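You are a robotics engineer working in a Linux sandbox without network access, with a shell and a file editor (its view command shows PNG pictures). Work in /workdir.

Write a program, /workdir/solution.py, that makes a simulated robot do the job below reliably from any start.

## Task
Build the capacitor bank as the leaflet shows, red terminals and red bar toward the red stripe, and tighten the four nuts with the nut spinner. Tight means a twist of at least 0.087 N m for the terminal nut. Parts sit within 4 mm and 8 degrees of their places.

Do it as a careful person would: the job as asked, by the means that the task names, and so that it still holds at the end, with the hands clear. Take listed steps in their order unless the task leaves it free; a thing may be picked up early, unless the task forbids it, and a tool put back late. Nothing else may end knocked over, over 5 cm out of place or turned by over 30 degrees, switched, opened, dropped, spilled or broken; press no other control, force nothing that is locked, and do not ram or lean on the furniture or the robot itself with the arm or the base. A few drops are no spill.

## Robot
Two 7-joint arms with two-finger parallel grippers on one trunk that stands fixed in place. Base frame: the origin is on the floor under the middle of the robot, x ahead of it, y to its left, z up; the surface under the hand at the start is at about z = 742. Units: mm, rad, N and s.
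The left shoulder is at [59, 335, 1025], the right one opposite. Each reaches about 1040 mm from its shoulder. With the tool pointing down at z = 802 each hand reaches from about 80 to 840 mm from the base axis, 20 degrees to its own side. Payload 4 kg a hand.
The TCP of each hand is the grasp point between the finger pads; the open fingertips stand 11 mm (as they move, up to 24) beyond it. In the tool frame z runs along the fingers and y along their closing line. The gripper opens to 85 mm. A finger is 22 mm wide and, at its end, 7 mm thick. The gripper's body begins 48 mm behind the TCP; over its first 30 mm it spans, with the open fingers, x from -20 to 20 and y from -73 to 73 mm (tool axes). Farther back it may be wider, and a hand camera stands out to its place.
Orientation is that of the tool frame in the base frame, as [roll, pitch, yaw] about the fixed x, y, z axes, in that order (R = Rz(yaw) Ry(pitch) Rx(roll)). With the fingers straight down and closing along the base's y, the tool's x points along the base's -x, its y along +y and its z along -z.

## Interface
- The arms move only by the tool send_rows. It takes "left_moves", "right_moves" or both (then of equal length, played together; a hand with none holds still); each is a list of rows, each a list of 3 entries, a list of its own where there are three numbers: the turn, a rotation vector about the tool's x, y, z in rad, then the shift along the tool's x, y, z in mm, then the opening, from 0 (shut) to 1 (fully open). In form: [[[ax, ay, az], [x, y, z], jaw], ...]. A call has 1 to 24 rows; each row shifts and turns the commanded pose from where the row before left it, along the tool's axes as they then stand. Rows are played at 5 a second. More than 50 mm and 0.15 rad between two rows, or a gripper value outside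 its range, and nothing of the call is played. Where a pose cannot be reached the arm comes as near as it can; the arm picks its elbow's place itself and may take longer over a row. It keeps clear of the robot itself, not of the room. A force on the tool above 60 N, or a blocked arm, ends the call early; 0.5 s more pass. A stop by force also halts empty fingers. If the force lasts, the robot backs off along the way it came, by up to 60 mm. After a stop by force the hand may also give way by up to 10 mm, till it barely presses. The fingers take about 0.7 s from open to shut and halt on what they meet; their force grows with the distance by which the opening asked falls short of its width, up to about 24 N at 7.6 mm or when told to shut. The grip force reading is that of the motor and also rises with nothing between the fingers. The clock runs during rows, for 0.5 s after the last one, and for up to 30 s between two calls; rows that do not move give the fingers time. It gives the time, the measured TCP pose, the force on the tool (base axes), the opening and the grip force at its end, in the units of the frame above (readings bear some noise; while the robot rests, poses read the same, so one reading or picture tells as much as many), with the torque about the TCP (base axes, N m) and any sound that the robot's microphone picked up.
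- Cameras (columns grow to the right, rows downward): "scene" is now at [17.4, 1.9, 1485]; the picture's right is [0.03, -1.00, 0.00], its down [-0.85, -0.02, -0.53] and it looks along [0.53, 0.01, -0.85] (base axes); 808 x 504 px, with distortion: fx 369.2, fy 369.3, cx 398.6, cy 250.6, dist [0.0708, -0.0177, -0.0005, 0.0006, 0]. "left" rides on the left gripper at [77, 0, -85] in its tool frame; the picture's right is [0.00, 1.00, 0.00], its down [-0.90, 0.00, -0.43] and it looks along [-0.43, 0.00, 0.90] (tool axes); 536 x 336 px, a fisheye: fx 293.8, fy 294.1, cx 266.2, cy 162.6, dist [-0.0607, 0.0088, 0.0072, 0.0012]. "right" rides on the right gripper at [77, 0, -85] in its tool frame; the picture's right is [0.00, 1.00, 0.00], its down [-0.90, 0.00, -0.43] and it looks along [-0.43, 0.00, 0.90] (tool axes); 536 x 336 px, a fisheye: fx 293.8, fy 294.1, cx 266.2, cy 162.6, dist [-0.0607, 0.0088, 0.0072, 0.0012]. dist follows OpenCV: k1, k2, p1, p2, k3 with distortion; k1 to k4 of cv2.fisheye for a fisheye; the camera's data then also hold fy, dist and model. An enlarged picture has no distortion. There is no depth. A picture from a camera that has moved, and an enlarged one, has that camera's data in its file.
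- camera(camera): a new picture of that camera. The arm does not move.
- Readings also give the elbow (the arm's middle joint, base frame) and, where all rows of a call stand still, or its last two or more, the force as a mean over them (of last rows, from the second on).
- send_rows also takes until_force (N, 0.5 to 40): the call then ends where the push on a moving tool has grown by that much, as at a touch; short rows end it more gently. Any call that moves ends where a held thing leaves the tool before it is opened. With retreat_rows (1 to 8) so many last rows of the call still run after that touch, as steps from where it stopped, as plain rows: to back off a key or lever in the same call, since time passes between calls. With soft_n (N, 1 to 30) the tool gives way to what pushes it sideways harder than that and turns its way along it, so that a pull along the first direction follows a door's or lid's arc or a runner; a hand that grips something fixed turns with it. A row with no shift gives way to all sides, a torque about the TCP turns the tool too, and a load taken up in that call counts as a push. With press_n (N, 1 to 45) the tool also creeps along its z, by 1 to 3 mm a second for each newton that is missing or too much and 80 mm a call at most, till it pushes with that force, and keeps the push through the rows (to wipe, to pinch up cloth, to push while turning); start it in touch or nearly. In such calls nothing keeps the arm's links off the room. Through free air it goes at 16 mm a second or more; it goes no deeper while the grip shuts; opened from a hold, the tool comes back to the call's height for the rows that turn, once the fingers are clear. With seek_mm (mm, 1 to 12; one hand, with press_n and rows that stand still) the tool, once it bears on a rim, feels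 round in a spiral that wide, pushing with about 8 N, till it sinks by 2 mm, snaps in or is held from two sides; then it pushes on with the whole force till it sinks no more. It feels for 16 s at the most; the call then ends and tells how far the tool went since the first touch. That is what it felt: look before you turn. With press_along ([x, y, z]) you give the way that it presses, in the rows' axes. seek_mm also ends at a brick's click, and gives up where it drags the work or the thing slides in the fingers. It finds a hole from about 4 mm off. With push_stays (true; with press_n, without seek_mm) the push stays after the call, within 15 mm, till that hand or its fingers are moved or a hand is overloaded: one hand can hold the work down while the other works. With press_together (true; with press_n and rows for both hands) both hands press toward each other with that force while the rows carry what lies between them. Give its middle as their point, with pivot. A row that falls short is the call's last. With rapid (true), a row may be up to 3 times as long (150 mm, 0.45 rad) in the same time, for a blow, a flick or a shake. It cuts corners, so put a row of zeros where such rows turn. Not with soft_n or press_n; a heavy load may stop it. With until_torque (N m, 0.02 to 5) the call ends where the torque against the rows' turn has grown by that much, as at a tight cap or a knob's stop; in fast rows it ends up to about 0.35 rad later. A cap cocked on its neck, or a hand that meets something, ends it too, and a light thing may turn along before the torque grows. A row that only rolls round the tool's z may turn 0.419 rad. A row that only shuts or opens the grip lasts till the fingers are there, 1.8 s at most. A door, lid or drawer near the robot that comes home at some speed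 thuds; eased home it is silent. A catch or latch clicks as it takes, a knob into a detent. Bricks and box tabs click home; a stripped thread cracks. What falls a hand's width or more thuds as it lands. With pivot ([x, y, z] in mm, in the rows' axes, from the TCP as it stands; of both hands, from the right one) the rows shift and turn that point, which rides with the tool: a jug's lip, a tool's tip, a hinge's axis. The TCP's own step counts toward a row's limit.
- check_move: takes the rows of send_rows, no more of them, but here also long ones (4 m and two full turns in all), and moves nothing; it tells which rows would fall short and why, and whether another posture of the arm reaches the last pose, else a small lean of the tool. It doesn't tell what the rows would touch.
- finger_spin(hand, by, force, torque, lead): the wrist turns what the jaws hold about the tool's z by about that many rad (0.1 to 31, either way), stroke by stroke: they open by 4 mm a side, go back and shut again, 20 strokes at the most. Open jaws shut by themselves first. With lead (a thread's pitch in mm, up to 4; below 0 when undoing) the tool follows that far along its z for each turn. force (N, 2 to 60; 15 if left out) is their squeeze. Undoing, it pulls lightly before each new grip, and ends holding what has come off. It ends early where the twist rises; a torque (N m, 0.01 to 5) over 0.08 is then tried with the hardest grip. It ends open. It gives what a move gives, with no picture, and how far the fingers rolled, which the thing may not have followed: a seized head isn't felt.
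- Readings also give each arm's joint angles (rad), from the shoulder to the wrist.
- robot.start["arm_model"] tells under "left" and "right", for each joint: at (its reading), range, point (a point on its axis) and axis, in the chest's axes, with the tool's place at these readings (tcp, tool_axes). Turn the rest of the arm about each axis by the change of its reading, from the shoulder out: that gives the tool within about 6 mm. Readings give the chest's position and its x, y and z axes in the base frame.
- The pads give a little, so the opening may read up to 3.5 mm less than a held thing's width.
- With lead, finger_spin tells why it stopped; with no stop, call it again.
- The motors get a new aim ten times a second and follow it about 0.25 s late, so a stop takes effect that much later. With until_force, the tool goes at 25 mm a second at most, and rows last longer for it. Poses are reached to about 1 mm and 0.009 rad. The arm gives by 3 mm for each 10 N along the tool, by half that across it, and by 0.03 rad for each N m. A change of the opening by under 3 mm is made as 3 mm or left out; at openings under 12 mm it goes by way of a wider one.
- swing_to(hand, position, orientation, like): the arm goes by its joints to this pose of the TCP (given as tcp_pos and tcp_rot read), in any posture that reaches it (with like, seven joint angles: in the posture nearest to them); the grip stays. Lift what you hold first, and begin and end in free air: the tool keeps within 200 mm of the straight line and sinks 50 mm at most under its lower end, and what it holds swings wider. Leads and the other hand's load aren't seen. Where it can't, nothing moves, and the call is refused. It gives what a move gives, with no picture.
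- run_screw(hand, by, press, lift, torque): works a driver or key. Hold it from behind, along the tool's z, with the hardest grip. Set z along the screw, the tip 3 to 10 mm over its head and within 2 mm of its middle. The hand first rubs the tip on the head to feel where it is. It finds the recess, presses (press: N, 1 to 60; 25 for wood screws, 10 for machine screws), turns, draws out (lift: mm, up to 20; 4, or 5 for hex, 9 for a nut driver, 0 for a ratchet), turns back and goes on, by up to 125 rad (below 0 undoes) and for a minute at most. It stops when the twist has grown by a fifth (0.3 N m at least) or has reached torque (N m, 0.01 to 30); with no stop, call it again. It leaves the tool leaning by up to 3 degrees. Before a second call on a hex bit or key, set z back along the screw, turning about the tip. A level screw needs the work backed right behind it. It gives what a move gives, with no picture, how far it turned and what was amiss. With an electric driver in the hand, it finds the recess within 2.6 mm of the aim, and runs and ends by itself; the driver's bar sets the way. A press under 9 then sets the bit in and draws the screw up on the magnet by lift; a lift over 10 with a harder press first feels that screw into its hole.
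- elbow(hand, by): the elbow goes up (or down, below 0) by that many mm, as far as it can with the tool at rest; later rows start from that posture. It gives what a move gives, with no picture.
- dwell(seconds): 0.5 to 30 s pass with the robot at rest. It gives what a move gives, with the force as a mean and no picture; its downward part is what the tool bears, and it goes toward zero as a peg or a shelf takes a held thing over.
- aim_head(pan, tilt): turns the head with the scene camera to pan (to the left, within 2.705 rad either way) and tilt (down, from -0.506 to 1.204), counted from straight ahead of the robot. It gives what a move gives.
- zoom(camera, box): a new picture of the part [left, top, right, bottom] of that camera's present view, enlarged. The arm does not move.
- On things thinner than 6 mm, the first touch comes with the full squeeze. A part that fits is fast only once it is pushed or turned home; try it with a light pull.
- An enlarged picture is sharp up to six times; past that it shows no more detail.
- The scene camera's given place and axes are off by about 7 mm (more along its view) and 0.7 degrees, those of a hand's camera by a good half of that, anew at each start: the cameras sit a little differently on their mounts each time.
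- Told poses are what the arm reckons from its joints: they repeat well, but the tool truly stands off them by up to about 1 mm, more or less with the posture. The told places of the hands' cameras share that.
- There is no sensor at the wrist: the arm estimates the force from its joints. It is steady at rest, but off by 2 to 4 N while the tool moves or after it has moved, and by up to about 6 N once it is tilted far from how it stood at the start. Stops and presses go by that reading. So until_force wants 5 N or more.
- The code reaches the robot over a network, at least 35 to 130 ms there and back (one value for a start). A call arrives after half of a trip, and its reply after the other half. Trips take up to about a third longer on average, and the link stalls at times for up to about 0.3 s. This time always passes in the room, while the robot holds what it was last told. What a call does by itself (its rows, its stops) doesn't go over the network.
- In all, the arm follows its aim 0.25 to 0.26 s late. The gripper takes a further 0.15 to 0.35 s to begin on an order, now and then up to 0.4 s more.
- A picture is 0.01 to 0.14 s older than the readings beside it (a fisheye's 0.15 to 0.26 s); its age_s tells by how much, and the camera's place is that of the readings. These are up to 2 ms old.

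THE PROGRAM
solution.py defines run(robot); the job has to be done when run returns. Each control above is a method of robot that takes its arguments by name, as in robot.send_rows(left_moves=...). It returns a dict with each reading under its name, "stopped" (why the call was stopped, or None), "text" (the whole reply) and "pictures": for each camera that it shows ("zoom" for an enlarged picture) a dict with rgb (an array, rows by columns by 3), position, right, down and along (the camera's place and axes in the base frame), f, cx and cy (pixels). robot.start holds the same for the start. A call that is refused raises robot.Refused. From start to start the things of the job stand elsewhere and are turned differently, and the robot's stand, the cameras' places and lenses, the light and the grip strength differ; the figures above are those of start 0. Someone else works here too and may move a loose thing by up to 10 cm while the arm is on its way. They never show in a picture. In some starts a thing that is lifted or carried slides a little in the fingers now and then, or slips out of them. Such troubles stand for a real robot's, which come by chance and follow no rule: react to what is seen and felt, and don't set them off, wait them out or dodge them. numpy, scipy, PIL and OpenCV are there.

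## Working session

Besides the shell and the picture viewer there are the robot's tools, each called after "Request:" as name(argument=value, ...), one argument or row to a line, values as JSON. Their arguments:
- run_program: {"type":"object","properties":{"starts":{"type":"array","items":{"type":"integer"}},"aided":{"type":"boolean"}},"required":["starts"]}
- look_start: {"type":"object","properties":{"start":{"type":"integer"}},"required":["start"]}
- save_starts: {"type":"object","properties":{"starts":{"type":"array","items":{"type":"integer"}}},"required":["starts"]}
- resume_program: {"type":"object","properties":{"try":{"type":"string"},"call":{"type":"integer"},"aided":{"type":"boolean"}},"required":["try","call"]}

Start 0 reads:
t: 0.0
left_tcp_pos: [477.9, 258.9, 1083.3]
left_tcp_rot: [-3.142, 0.0, -3.14]
left_force: [0.0, 0.0, 0.0]
left_wrist_torque: [0.0, 0.0, 0.0]
left_width: 85.2
left_grasp_force: 0.1
left_joint angles: [-0.227, 0.319, -0.559, 1.407, 0.168, 1.463, 2.813]
left_elbow: [183.9, 365.0, 1425.2]
right_tcp_pos: [439.6, -135.2, 1050.0]
right_tcp_rot: [3.14, 0.002, 3.141]
right_force: [0.0, 0.0, 0.0]
right_wrist_torque: [0.0, 0.0, 0.0]
right_width: 85.2
right_grasp_force: 0.0
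right_joint angles: [0.01, 0.358, -0.66, 1.487, 0.222, 1.37, 2.459]
right_elbow: [204.1, -334.9, 1419.9]
chest position: [0.0, 0.0, 1024.7]
chest axes: [[1.0, 0.0004, 0.0], [-0.0004, 1.0, 0.0], [0.0, 0.0, 1.0]]
head pan, tilt: [0.026, 1.009]
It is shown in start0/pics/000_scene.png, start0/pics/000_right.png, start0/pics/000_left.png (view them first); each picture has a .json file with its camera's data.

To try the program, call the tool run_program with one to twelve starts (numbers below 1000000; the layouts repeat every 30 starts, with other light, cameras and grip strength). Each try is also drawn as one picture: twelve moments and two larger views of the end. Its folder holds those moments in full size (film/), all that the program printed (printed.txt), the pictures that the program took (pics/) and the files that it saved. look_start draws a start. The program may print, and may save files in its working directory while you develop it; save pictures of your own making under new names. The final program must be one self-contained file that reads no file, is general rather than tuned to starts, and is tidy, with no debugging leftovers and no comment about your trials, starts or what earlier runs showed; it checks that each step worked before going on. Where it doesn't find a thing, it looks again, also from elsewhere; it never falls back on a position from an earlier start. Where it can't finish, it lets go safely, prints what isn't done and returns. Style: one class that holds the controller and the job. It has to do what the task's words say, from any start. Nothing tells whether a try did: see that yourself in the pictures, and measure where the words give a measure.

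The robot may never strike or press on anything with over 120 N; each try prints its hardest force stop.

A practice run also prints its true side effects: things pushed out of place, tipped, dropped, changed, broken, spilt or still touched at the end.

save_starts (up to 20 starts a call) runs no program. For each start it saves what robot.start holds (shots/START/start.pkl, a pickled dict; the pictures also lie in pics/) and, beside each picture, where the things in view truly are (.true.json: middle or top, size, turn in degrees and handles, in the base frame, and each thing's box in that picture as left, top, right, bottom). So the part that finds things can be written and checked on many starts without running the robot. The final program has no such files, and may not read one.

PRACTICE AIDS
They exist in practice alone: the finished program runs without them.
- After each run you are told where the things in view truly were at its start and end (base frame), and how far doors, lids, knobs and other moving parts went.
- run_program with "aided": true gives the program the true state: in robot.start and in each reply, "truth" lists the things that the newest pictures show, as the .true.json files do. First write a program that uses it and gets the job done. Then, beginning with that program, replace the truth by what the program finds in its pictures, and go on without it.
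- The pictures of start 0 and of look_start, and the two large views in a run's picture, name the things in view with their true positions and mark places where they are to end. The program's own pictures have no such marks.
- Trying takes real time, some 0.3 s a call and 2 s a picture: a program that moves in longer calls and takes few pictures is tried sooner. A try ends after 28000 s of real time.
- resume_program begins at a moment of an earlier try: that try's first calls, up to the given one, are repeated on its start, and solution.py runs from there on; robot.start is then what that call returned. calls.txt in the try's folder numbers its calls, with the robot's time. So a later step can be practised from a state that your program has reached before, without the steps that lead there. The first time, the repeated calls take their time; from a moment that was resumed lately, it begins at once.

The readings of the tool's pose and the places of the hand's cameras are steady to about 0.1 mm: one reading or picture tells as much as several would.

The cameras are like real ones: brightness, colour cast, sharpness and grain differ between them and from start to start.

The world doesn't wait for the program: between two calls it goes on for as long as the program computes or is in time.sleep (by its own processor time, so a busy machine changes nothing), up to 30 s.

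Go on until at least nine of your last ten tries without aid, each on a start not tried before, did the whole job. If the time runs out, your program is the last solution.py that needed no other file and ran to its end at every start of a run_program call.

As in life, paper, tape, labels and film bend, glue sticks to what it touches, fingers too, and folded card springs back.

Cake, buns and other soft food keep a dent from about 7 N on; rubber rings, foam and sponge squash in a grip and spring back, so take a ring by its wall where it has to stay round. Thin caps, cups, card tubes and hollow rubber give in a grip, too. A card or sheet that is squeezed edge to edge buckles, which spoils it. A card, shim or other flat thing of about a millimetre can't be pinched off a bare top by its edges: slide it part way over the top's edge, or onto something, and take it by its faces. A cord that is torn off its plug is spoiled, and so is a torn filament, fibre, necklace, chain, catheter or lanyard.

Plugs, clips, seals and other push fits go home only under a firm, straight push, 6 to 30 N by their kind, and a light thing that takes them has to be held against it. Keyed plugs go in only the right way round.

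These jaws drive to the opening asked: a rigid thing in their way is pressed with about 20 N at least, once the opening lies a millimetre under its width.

```bash
cd /workdir; ls -laR . | head -50; cat start0/pics/*.json
```

```text
.:
total 16
drwxr-xr-x  4 agent agent 4096 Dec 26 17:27 .
drwxr-xr-x 22 root  root  4096 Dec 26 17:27 ..
drwxr-xr-x  2 agent agent 4096 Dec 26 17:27 pics
drwxr-xr-x  3 agent agent 4096 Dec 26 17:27 start0

./pics:
total 8
drwxr-xr-x 2 agent agent 4096 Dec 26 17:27 .
drwxr-xr-x 4 agent agent 4096 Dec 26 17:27 ..

./start0:
total 12
drwxr-xr-x 3 agent agent 4096 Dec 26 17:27 .
drwxr-xr-x 4 agent agent 4096 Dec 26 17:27 ..
drwxr-xr-x 2 agent agent 4096 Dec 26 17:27 pics

./start0/pics:
total 1168
drwxr-xr-x 2 agent agent   4096 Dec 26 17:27 .
drwxr-xr-x 3 agent agent   4096 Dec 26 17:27 ..
-rw-r--r-- 1 agent agent    265 Jan  1  1970 000_left.json
-rw-r--r-- 1 agent agent 302802 Jan  1  1970 000_left.png
-rw-r--r-- 1 agent agent    266 Jan  1  1970 000_right.json
-rw-r--r-- 1 agent agent 247451 Jan  1  1970 000_right.png
-rw-r--r-- 1 agent agent    271 Jan  1  1970 000_scene.json
-rw-r--r-- 1 agent agent 619988 Jan  1  1970 000_scene.png
{"position": [402.3, 258.5, 1168.4], "right": [0.0, 1.0, -0.0001], "down": [0.9032, -0.0, 0.4292], "along": [0.4292, -0.0001, -0.9032], "f": 293.8, "cx": 266.2, "cy": 162.6, "fy": 294.1, "dist": [-0.0607, 0.0088, 0.0072, 0.0012], "model": "fisheye", "age_s": 0.213}{"position": [362.9, -135.4, 1135.6], "right": [0.0006, 1.0, 0.0007], "down": [0.9029, -0.0008, 0.43], "along": [0.43, 0.0003, -0.9029], "f": 293.8, "cx": 266.2, "cy": 162.6, "fy": 294.1, "dist": [-0.0607, 0.0088, 0.0072, 0.0012], "model": "fisheye", "age_s": 0.198}{"position": [17.4, 1.9, 1485.0], "right": [0.0264, -0.9997, 0.0], "down": [-0.8463, -0.0223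, -0.5322], "along": [0.5321, 0.014, -0.8466], "f": 369.2, "cx": 398.6, "cy": 250.6, "fy": 369.3, "dist": [0.0708, -0.0177, -0.0005, 0.0006, 0], "model": "radial", "age_s": 0.039}
```

View /workdir/start0/pics/000_scene.png

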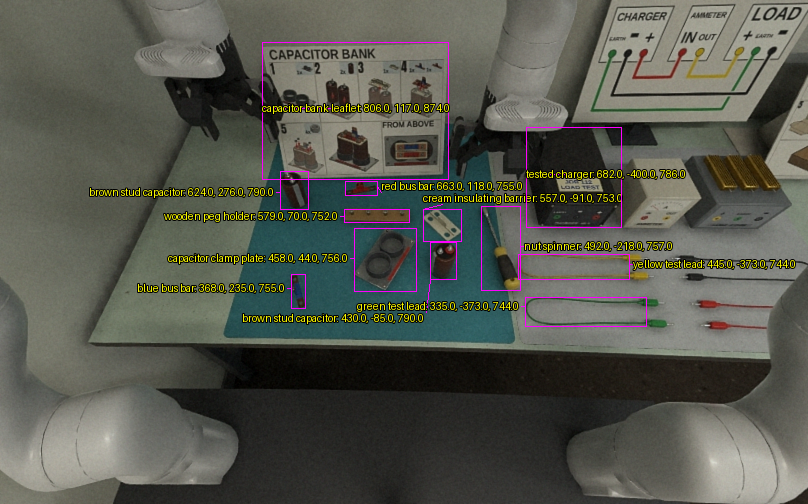

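View /workdir/start0/pics/000_right.png

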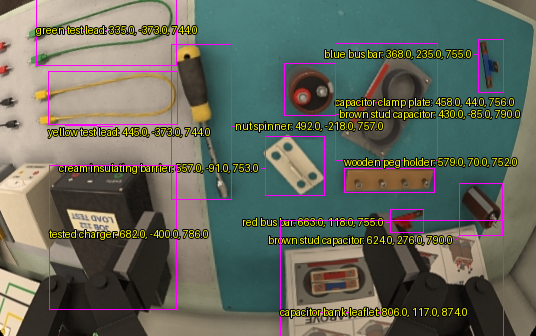

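View /workdir/start0/pics/000_left.png

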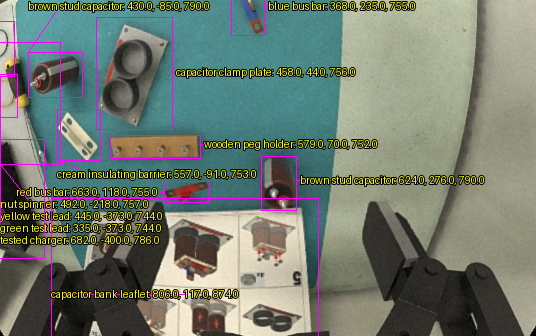

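```bash
cd /workdir; cat > solution.py <<'E'
import numpy as np, pickle
def run(robot):
    s=robot.start
    print({k:v for k,v in s.items() if k not in('pictures',)})
    for box in ([255,35,460,185],[262,55,362,120],[355,55,455,120],[262,115,362,180],[355,115,455,180],[340,195,470,300],[470,195,540,300]):
        r=robot.zoom(camera='scene',box=box)
        print(r['text'])
        print({k:(v if k!='rgb' else v.shape) for k,v in r['pictures']['zoom'].items()})
E
nproc; free -g; python3 -c "import cv2,scipy,numpy,sys;print(cv2.__version__,scipy.__version__,numpy.__version__,sys.version)"; pip list 2>/dev/null
```

```text
2
               total        used        free      shared  buff/cache   available
Mem:               3           0           3           0           0           3
Swap:              0           0           0
4.12.0 1.16.1 2.3.5 3.13.15 (main, Aug  5 2026, 12:25:43) [GCC 15.3.0]
```

Request:
run_program(
  starts=[0],
  aided=true,
)

```text
start 0: the program ran to its end; ended at 1 s after 7 calls; force stops 0; side effects: none; picture: runs/001_start0/film.png
truly, at the start (base frame, mm): capacitor clamp plate middle [458.0, 44.0, 756.0], turned -27.0 degrees; brown stud capacitor middle [624.0, 276.0, 790.0], turned 128.0 degrees; brown stud capacitor middle [430.0, -85.0, 790.0], turned 20.0 degrees; cream insulating barrier middle [557.0, -91.0, 753.0], turned -140.0 degrees; red bus bar middle [663.0, 118.0, 755.0], turned 105.0 degrees; blue bus bar middle [368.0, 235.0, 755.0], turned -158.0 degrees; nut spinner middle [492.0, -218.0, 757.0], turned 10.0 degrees; yellow test lead middle [445.0, -373.0, 744.0]; wooden peg holder middle [579.0, 70.0, 752.0], turned -90.0 degrees; green test lead middle [335.0, -373.0, 744.0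]; capacitor bank leaflet middle [806.0, 117.0, 874.0], turned -86.0 degrees; tested charger middle [682.0, -400.0, 786.0], turned -90.0 degrees
truly, at the end (base frame, mm): capacitor clamp plate middle [458.0, 44.0, 756.0], turned -27.0 degrees; brown stud capacitor middle [624.0, 276.0, 790.0], turned 128.0 degrees; brown stud capacitor middle [430.0, -85.0, 790.0], turned 20.0 degrees; cream insulating barrier middle [557.0, -91.0, 753.0], turned -140.0 degrees; red bus bar middle [663.0, 118.0, 755.0], turned 105.0 degrees; blue bus bar middle [368.0, 235.0, 755.0], turned -158.0 degrees; nut spinner middle [492.0, -218.0, 757.0], turned 10.0 degrees; yellow test lead middle [445.0, -373.0, 744.0]; wooden peg holder middle [579.0, 70.0, 752.0], turned -90.0 degrees; green test lead middle [335.0, -373.0, 744.0]; capacitor bank leaflet middle [806.0, 117.0, 874.0], turned -86.0 degrees; tested charger middle [682.0, -400.0, 786.0], turned -90.0 degrees
67.2]], 'axis': [[0.0, 0.0, 1.0], [-0.0097, 1.0, 0.0], [-0.3507, -0.0034, -0.9365], [-0.5815, 0.7847, 0.2149], [-0.761, -0.618, 0.1975], [-0.6304, 0.7763, 0.0001], [-0.0012, -0.0011, 1.0]], 'slides': [False, False, False, False, False, False, False], 'tcp': [439.6, -135.4, 25.2], 'tool_axes': [[-1.0, -0.0002, -0.0012], [-0.0002, 1.0, 0.0011], [0.0012, 0.0011, -1.0]]}}}
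3.47 times; it has an f, cx and cy of its own
{'position': array([  17.4,    1.9, 1485. ]), 'right': array([ 0.026 , -0.9997,  0.    ]), 'down': array([-0.8463, -0.022 , -0.5322]), 'along': array([ 0.5321,  0.0138, -0.8466]), 'f': 1281.2, 'cx': 544.1, 'cy': 731.3, 'age_s': 0.029, 'rgb': (507, 808, 3)}
7.98 times; it has an f, cx and cy of its own
{'position': array([  17.4,    1.9, 1485. ]), 'right': array([ 0.026 , -0.9997,  0.    ]), 'down': array([-0.8463, -0.022 , -0.5322]), 'along': array([ 0.5321,  0.0138, -0.8466]), 'f': 2944.9, 'cx': 1083.5, 'cy': 1530.4, 'age_s': 0.053, 'rgb': (507, 808, 3)}
8.07 times; it has an f, cx and cy of its own
{'position': array([  17.4,    1.9, 1485. ]), 'right': array([ 0.026 , -0.9997,  0.    ]), 'down': array([-0.8463, -0.022 , -0.5322]), 'along': array([ 0.5321,  0.0138, -0.8466]), 'f': 2978.1, 'cx': 353.1, 'cy': 1548.2, 'age_s': 0.043, 'rgb': (507, 808, 3)}
7.86 times; it has an f, cx and cy of its own
{'position': array([  17.4,    1.9, 1485. ]), 'right': array([ 0.026 , -0.9997,  0.    ]), 'down': array([-0.8463, -0.022 , -0.5322]), 'along': array([ 0.5321,  0.0138, -0.8466]), 'f': 2901.7, 'cx': 1077.6, 'cy': 1054.5, 'age_s': 0.023, 'rgb': (507, 808, 3)}
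7.92 times; it has an f, cx and cy of its own
{'position': array([  17.4,    1.9, 1485. ]), 'right': array([ 0.026 , -0.9997,  0.    ]), 'down': array([-0.8463, -0.022 , -0.5322]), 'along': array([ 0.5321,  0.0138, -0.8466]), 'f': 2923.1, 'cx': 353.7, 'cy': 1063.0, 'age_s': 0.037, 'rgb': (507, 808, 3)}
4.83 times; it has an f, cx and cy of its own
{'position': array([  17.4,    1.9, 1485. ]), 'right': array([ 0.026 , -0.9997,  0.    ]), 'down': array([-0.8463, -0.022 , -0.5322]), 'along': array([ 0.5321,  0.0138, -0.8466]), 'f': 1784.2, 'cx': 373.1, 'cy': 268.0, 'age_s': 0.027, 'rgb': (507, 808, 3)}
4.85 times; it has an f, cx and cy of its own
{'position': array([  17.4,    1.9, 1485. ]), 'right': array([ 0.026 , -0.9997,  0.    ]), 'down': array([-0.8463, -0.022 , -0.5322]), 'along': array([ 0.5321,  0.0138, -0.8466]), 'f': 1789.5, 'cx': -107.4, 'cy': 268.1, 'age_s': 0.041, 'rgb': (507, 808, 3)}
```

Request:
save_starts(
  starts=[0,1,2,3,4,5,6,7,8,9,10,11,12,13,14],
)

```text
shots/0: start.pkl, pics/000_scene.true.json, pics/000_right.true.json, pics/000_left.true.json
shots/1: start.pkl, pics/000_scene.true.json, pics/000_right.true.json, pics/000_left.true.json
shots/2: start.pkl, pics/000_scene.true.json, pics/000_right.true.json, pics/000_left.true.json
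shots/3: start.pkl, pics/000_scene.true.json, pics/000_right.true.json, pics/000_left.true.json
shots/4: start.pkl, pics/000_scene.true.json, pics/000_right.true.json, pics/000_left.true.json
shots/5: start.pkl, pics/000_scene.true.json, pics/000_right.true.json, pics/000_left.true.json
shots/6: start.pkl, pics/000_scene.true.json, pics/000_right.true.json, pics/000_left.true.json
shots/7: start.pkl, pics/000_scene.true.json, pics/000_right.true.json, pics/000_left.true.json
shots/8: start.pkl, pics/000_scene.true.json, pics/000_right.true.json, pics/000_left.true.json
shots/9: start.pkl, pics/000_scene.true.json, pics/000_right.true.json, pics/000_left.true.json
shots/10: start.pkl, pics/000_scene.true.json, pics/000_right.true.json, pics/000_left.true.json
shots/11: start.pkl, pics/000_scene.true.json, pics/000_right.true.json, pics/000_left.true.json
shots/12: start.pkl, pics/000_scene.true.json, pics/000_right.true.json, pics/000_left.true.json
shots/13: start.pkl, pics/000_scene.true.json, pics/000_right.true.json, pics/000_left.true.json
shots/14: start.pkl, pics/000_scene.true.json, pics/000_right.true.json, pics/000_left.true.json
```

```bash
cd /workdir; ls -R runs/001_start0; cat runs/001_start0/printed.txt | head -c 6000; echo; cat shots/0/pics/000_scene.true.json
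```

```text
runs/001_start0:
calls.txt
film
film.png
pics
printed.txt
solution.py

runs/001_start0/film:
00_0s.png
01_0s.png
02_0s.png
03_0s.png
04_0s.png
05_0s.png
06_1s.png
07_1s.png
08_1s.png
09_1s.png
10_1s.png
11_1s.png

runs/001_start0/pics:
000_left.json
000_left.png
000_right.json
000_right.png
000_scene.json
000_scene.png
001_zoom.json
001_zoom.png
002_zoom.json
002_zoom.png
003_zoom.json
003_zoom.png
004_zoom.json
004_zoom.png
005_zoom.json
005_zoom.png
006_zoom.json
006_zoom.png
007_zoom.json
007_zoom.png
{'stopped': None, 'text': 't: 0.0\nleft_tcp_pos: [477.9, 258.9, 1083.3]\nleft_tcp_rot: [-3.142, 0.0, -3.14]\nleft_force: [0.0, 0.0, 0.0]\nleft_wrist_torque: [0.0, 0.0, 0.0]\nleft_width: 85.2\nleft_grasp_force: 0.1\nleft_joint angles: [-0.227, 0.319, -0.559, 1.407, 0.168, 1.463, 2.813]\nleft_elbow: [183.9, 365.0, 1425.2]\nright_tcp_pos: [439.6, -135.2, 1050.0]\nright_tcp_rot: [3.14, 0.002, 3.141]\nright_force: [0.0, 0.0, 0.0]\nright_wrist_torque: [0.0, 0.0, 0.0]\nright_width: 85.2\nright_grasp_force: 0.0\nright_joint angles: [0.01, 0.358, -0.66, 1.487, 0.222, 1.37, 2.459]\nright_elbow: [204.1, -334.9, 1419.9]\nchest position: [0.0, 0.0, 1024.7]\nchest axes: [[1.0, 0.0004, 0.0], [-0.0004, 1.0, 0.0], [0.0, 0.0, 1.0]]\nhead pan, tilt: [0.026, 1.009]', 't': 0.0, 'left_tcp_pos': [477.9, 258.9, 1083.3], 'left_tcp_rot': [-3.142, 0.0, -3.14], 'left_force': [0.0, 0.0, 0.0], 'left_wrist_torque': [0.0, 0.0, 0.0], 'left_width': 85.2, 'left_grasp_force': 0.1, 'left_joint angles': [-0.227, 0.319, -0.559, 1.407, 0.168, 1.463, 2.813], 'left_elbow': [183.9, 365.0, 1425.2], 'right_tcp_pos': [439.6, -135.2, 1050.0], 'right_tcp_rot': [3.14, 0.002, 3.141], 'right_force': [0.0, 0.0, 0.0], 'right_wrist_torque': [0.0, 0.0, 0.0], 'right_width': 85.2, 'right_grasp_force': 0.0, 'right_joint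 angles': [0.01, 0.358, -0.66, 1.487, 0.222, 1.37, 2.459], 'right_elbow': [204.1, -334.9, 1419.9], 'chest position': [0.0, 0.0, 1024.7], 'chest axes': [[1.0, 0.0004, 0.0], [-0.0004, 1.0, 0.0], [0.0, 0.0, 1.0]], 'head pan, tilt': [0.026, 1.009], 'truth': [{'name': 'capacitor clamp plate', 'centre': [458.0, 44.0, 756.0], 'size': [150.0, 84.0, 29.0], 'yaw': -27.0, 'tilt': 0, 'foot_top_z': [742.0, 771.0]}, {'name': 'brown stud capacitor', 'centre': [624.0, 276.0, 790.0], 'size': [50.0, 50.0, 96.0], 'yaw': 128.0, 'tilt': 0, 'foot_top_z': [742.0, 838.0]}, {'name': 'brown stud capacitor', 'centre': [430.0, -85.0, 790.0], 'size': [50.0, 50.0, 96.0], 'yaw': 20.0, 'tilt': 0, 'foot_top_z': [742.0, 838.0]}, {'name': 'cream insulating barrier', 'centre': [557.0, -91.0, 753.0], 'size': [92.0, 46.0, 22.0], 'yaw': -140.0, 'tilt': 0, 'foot_top_z': [742.0, 764.0]}, {'name': 'red bus bar', 'centre': [663.0, 118.0, 755.0], 'size': [82.0, 14.0, 27.0], 'yaw': 105.0, 'tilt': 0, 'foot_top_z': [742.0, 769.0]}, {'name': 'blue bus bar', 'centre': [368.0, 235.0, 755.0], 'size': [82.0, 14.0, 27.0], 'yaw': -158.0, 'tilt': 0, 'foot_top_z': [742.0, 769.0]}, {'name': 'nut spinner', 'centre': [492.0, -218.0, 757.0], 'size': [229.0, 34.0, 30.0], 'yaw': 10.0, 'tilt': 0, 'foot_top_z': [742.0, 772.0], 'handles': [[425.0, -230.0, 756.0]]}, {'name': 'yellow test lead', 'centre': [445.0, -373.0, 744.0], 'corners': [[427.0, -269.0, 743.0], [422.0, -496.0, 748.0], [468.0, -496.0, 748.0], [462.0, -269.0, 743.0]], 'top_z': 748.0}, {'name': 'wooden peg holder', 'centre': [579.0, 70.0, 752.0], 'size': [160.0, 36.0, 20.0], 'yaw': -90.0, 'tilt': 0, 'foot_top_z': [742.0, 762.0]}, {'name': 'green test lead', 'centre': [335.0, -373.0, 744.0], 'corners': [[317.0, -269.0, 743.0], [312.0, -496.0, 748.0], [358.0, -496.0, 748.0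], [352.0, -269.0, 743.0]], 'top_z': 748.0}, {'name': 'capacitor bank leaflet', 'centre': [806.0, 117.0, 874.0], 'size': [420.0, 193.0, 265.0], 'yaw': -86.0, 'tilt': 0, 'foot_top_z': [742.0, 1007.0]}, {'name': 'tested charger', 'centre': [682.0, -400.0, 786.0], 'size': [150.0, 255.0, 89.0], 'yaw': -90.0, 'tilt': 0, 'foot_top_z': [742.0, 831.0]}], 'arm_model': {'left': {'at': [-0.22759, 0.31905, -0.55903, 1.40656, 0.16808, 1.46328, 2.81417], 'range': [[-3.05433, 3.05433], [-2.19911, 2.19911], [-3.05433, 3.05433], [0.03491, 2.53073], [-3.05433, 3.05433], [-2.04204, 2.04204], [-3.05433, 3.05433]], 'point': [[60.0, 330.0, -128.4], [58.8, 335.2, 0.0], [121.6, 356.3, 199.8], [184.0, 365.2, 400.6], [378.4, 292.8, 379.3], [478.1, 258.8, 368.0], [478.1, 258.7, 200.6]], 'axis': [[0.0, 0.0, -1.0], [-0.2257, 0.9742, 0.0], [0.3056, 0.0708, 0.9495], [0.2992, 0.9396, -0.1663], [0.9417, -0.3189, -0.107], [0.3207, 0.9472, 0.0], [0.0002, -0.0001, -1.0]], 'slides': [False, False, False, False, False, False, False], 'tcp': [478.1, 258.6, 58.5], 'tool_axes': [[-1.0, -0.0009, -0.0002], [-0.0009, 1.0, -0.0001], [0.0002, -0.0001, -1.0]]}, 'right': {'at': [0.0096, 0.35832, -0.65956, 1.48667, 0.22096, 1.37043, 2.45969], 'range': [[-3.05433, 3.05433], [-2.19911, 2.19911], [-3.05433, 3.05433], [0.03491, 2.53073], [-3.05433, 3.05433], [-2.04204, 2.04204], [-3.05433, 3.05433]], 'point': [[60.0, -330.0, -128.4], [60.1, -335.4, 0.0], [133.9, -341.0, 197.0], [204.0, -335.3, 395.4], [358.9, -201.5, 355.6], [439.4, -135.9, 334.7], [439.5, -135.6, 167.2]], 'axis': [[0.0, 0.0, 1.0], [-0.0097, 1.0, 0.0], [-0.3507, -0.0034, -0.9365], [-0.5815, 0.7847, 0.2149], [-0.761, -0.618, 0.1975], [-0.6304, 0.7763, 0.0001], [-0.0012, -0.0011, 1.0]], 'slides': [False, False, False, False, False, False, False], 'tcp': [439.6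, -135.4, 25.2], 'tool_axes': [[-1.0, -0.0002, -0.0012], [-0.0002, 1.0, 0.0011], [0.0012, 0.0011, -1.0]]}}}
3.47 times; it has an f, cx and cy of its own
{'position': array([  17.4,    1.9, 1485. ]), 'right': array([ 0.026 , -0.9997,  0.    ]), 'down': array([-0.8463, -0.022 , -0.5322]), 'along': array([ 0.5321,  0.0138, -0.8466]), 'f': 1281.2, 'cx': 544.1, 'cy': 731.3, 'age_s': 0.029, 'rgb': (507, 808, 3)}
7.98 times; it has an f, cx and cy of its own
{'position': array([  17.4,    1.9, 1485. ]), 'right': array([ 0.026 , -0.9997,  0.    ]), 'down': array([-0.8463, -0.022 , -0.5322]), 'along': array([ 0.5321,  0.0138, -0.8466]), 'f': 2944.9, 'cx': 1083.5, 'cy': 1530.4, 'age_s': 0.053, 'rgb': (507, 808, 3)}
8.07 times; it has an f, cx and cy of its own
{'position': array([  17.4,    1.9, 1485. ]), 'right': array([ 0.026 , -0.9997,  0.    ]), 'down': array([-0.8463, -0.022 , -0.5322]), 'along': array([ 0.5321,  0.0138, -0.8466]), 'f': 2978.1, 'cx': 353.1, 'cy': 1548.2, 'age_s': 0.043, 'rgb': (507, 808, 3)}
7.86 times; it has an f, cx and cy of its own
{'position': array([  17.4,    1.9, 1485. ]), 
{"time_s": 0.0, "things": [{"name": "capacitor clamp plate", "centre": [458.0, 44.0, 756.0], "size": [150.0, 84.0, 29.0], "yaw": -27.0, "tilt": 0, "foot_top_z": [742.0, 771.0], "box": [354, 228, 416, 291]}, {"name": "brown stud capacitor", "centre": [624.0, 276.0, 790.0], "size": [50.0, 50.0, 96.0], "yaw": 128.0, "tilt": 0, "foot_top_z": [742.0, 838.0], "box": [280, 171, 308, 209]}, {"name": "brown stud capacitor", "centre": [430.0, -85.0, 790.0], "size": [50.0, 50.0, 96.0], "yaw": 20.0, "tilt": 0, "foot_top_z": [742.0, 838.0], "box": [430, 242, 456, 279]}, {"name": "cream insulating barrier", "centre": [557.0, -91.0, 753.0], "size": [92.0, 46.0, 22.0], "yaw": -140.0, "tilt": 0,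 "foot_top_z": [742.0, 764.0], "box": [423, 209, 461, 241]}, {"name": "red bus bar", "centre": [663.0, 118.0, 755.0], "size": [82.0, 14.0, 27.0], "yaw": 105.0, "tilt": 0, "foot_top_z": [742.0, 769.0], "box": [345, 181, 377, 195]}, {"name": "blue bus bar", "centre": [368.0, 235.0, 755.0], "size": [82.0, 14.0, 27.0], "yaw": -158.0, "tilt": 0, "foot_top_z": [742.0, 769.0], "box": [291, 274, 305, 308]}, {"name": "nut spinner", "centre": [492.0, -218.0, 757.0], "size": [229.0, 34.0, 30.0], "yaw": 10.0, "tilt": 0, "foot_top_z": [742.0, 772.0], "handles": [[425.0, -230.0, 756.0]], "box": [481, 206, 520, 290]}, {"name": "yellow test lead", "centre": [445.0, -373.0, 744.0], "corners": [[427.0, -269.0, 743.0], [422.0, -496.0, 748.0], [468.0, -496.0, 748.0], [462.0, -269.0, 743.0]], "top_z": 748.0, "box": [518, 254, 629, 279]}, {"name": "wooden peg holder", "centre": [579.0, 70.0, 752.0], "size": [160.0, 36.0, 20.0], "yaw": -90.0, "tilt": 0, "foot_top_z": [742.0, 762.0], "box": [344, 209, 409, 222]}, {"name": "green test lead", "centre": [335.0, -373.0, 744.0], "corners": [[317.0, -269.0, 743.0], [312.0, -496.0, 748.0], [358.0, -496.0, 748.0], [352.0, -269.0, 743.0]], "top_z": 748.0, "box": [525, 297, 646, 326]}, {"name": "capacitor bank leaflet", "centre": [806.0, 117.0, 874.0], "size": [420.0, 193.0, 265.0], "yaw": -86.0, "tilt": 0, "foot_top_z": [742.0, 1007.0], "box": [262, 42, 448, 179]}, {"name": "tested charger", "centre": [682.0, -400.0, 786.0], "size": [150.0, 255.0, 89.0], "yaw": -90.0, "tilt": 0, "foot_top_z": [742.0, 831.0], "box": [526, 127, 621, 227]}]}
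```

View /workdir/runs/001_start0/film.png

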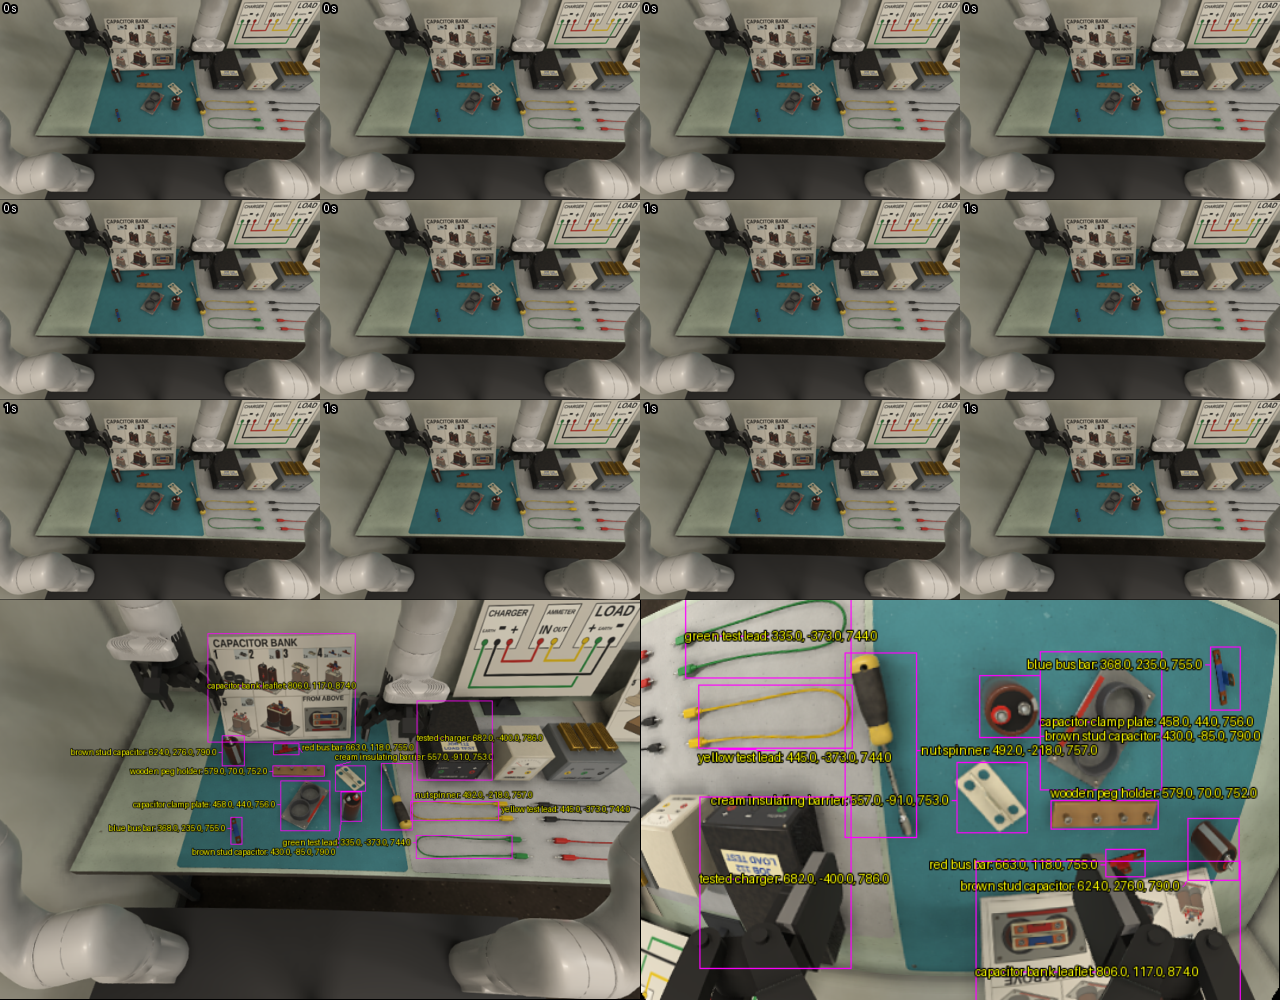

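View /workdir/runs/001_start0/pics/001_zoom.png

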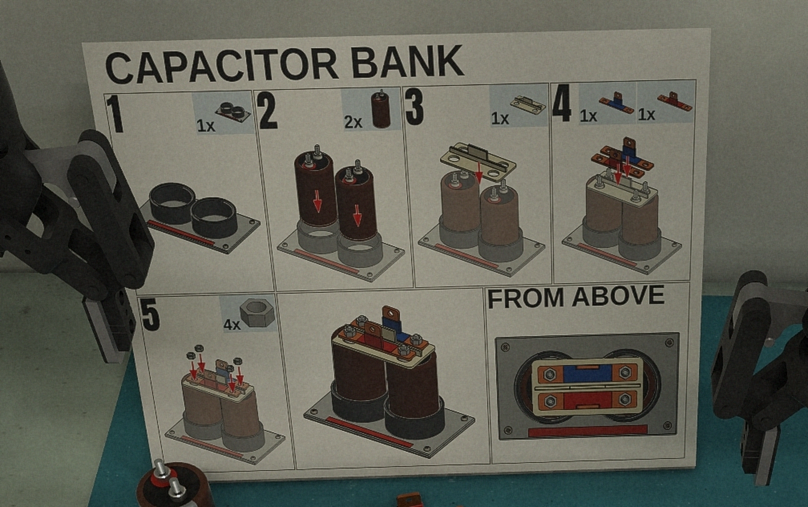

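```bash
cd /workdir; cat > mont.py <<'E'
import sys,cv2,numpy as np
def mont(out,files,cols=2,scale=1.0):
    ims=[cv2.imread(f) if isinstance(f,str) else f for f in files]
    ims=[cv2.resize(i,None,fx=scale,fy=scale,interpolation=cv2.INTER_AREA if scale<1 else cv2.INTER_CUBIC) for i in ims]
    h=max(i.shape[0] for i in ims);w=max(i.shape[1] for i in ims)
    rows=(len(ims)+cols-1)//cols
    M=np.zeros((rows*h,cols*w,3),np.uint8)
    for k,i in enumerate(ims):
        M[k//cols*h:k//cols*h+i.shape[0],k%cols*w:k%cols*w+i.shape[1]]=i
    cv2.imwrite(out,M)
if __name__=='__main__':
    mont(sys.argv[1],sys.argv[4:],int(sys.argv[2]),float(sys.argv[3]))
E
python3 mont.py /tmp/a.png 2 1 runs/001_start0/pics/00[2-7]_zoom.png
```

```text
(no output)
```

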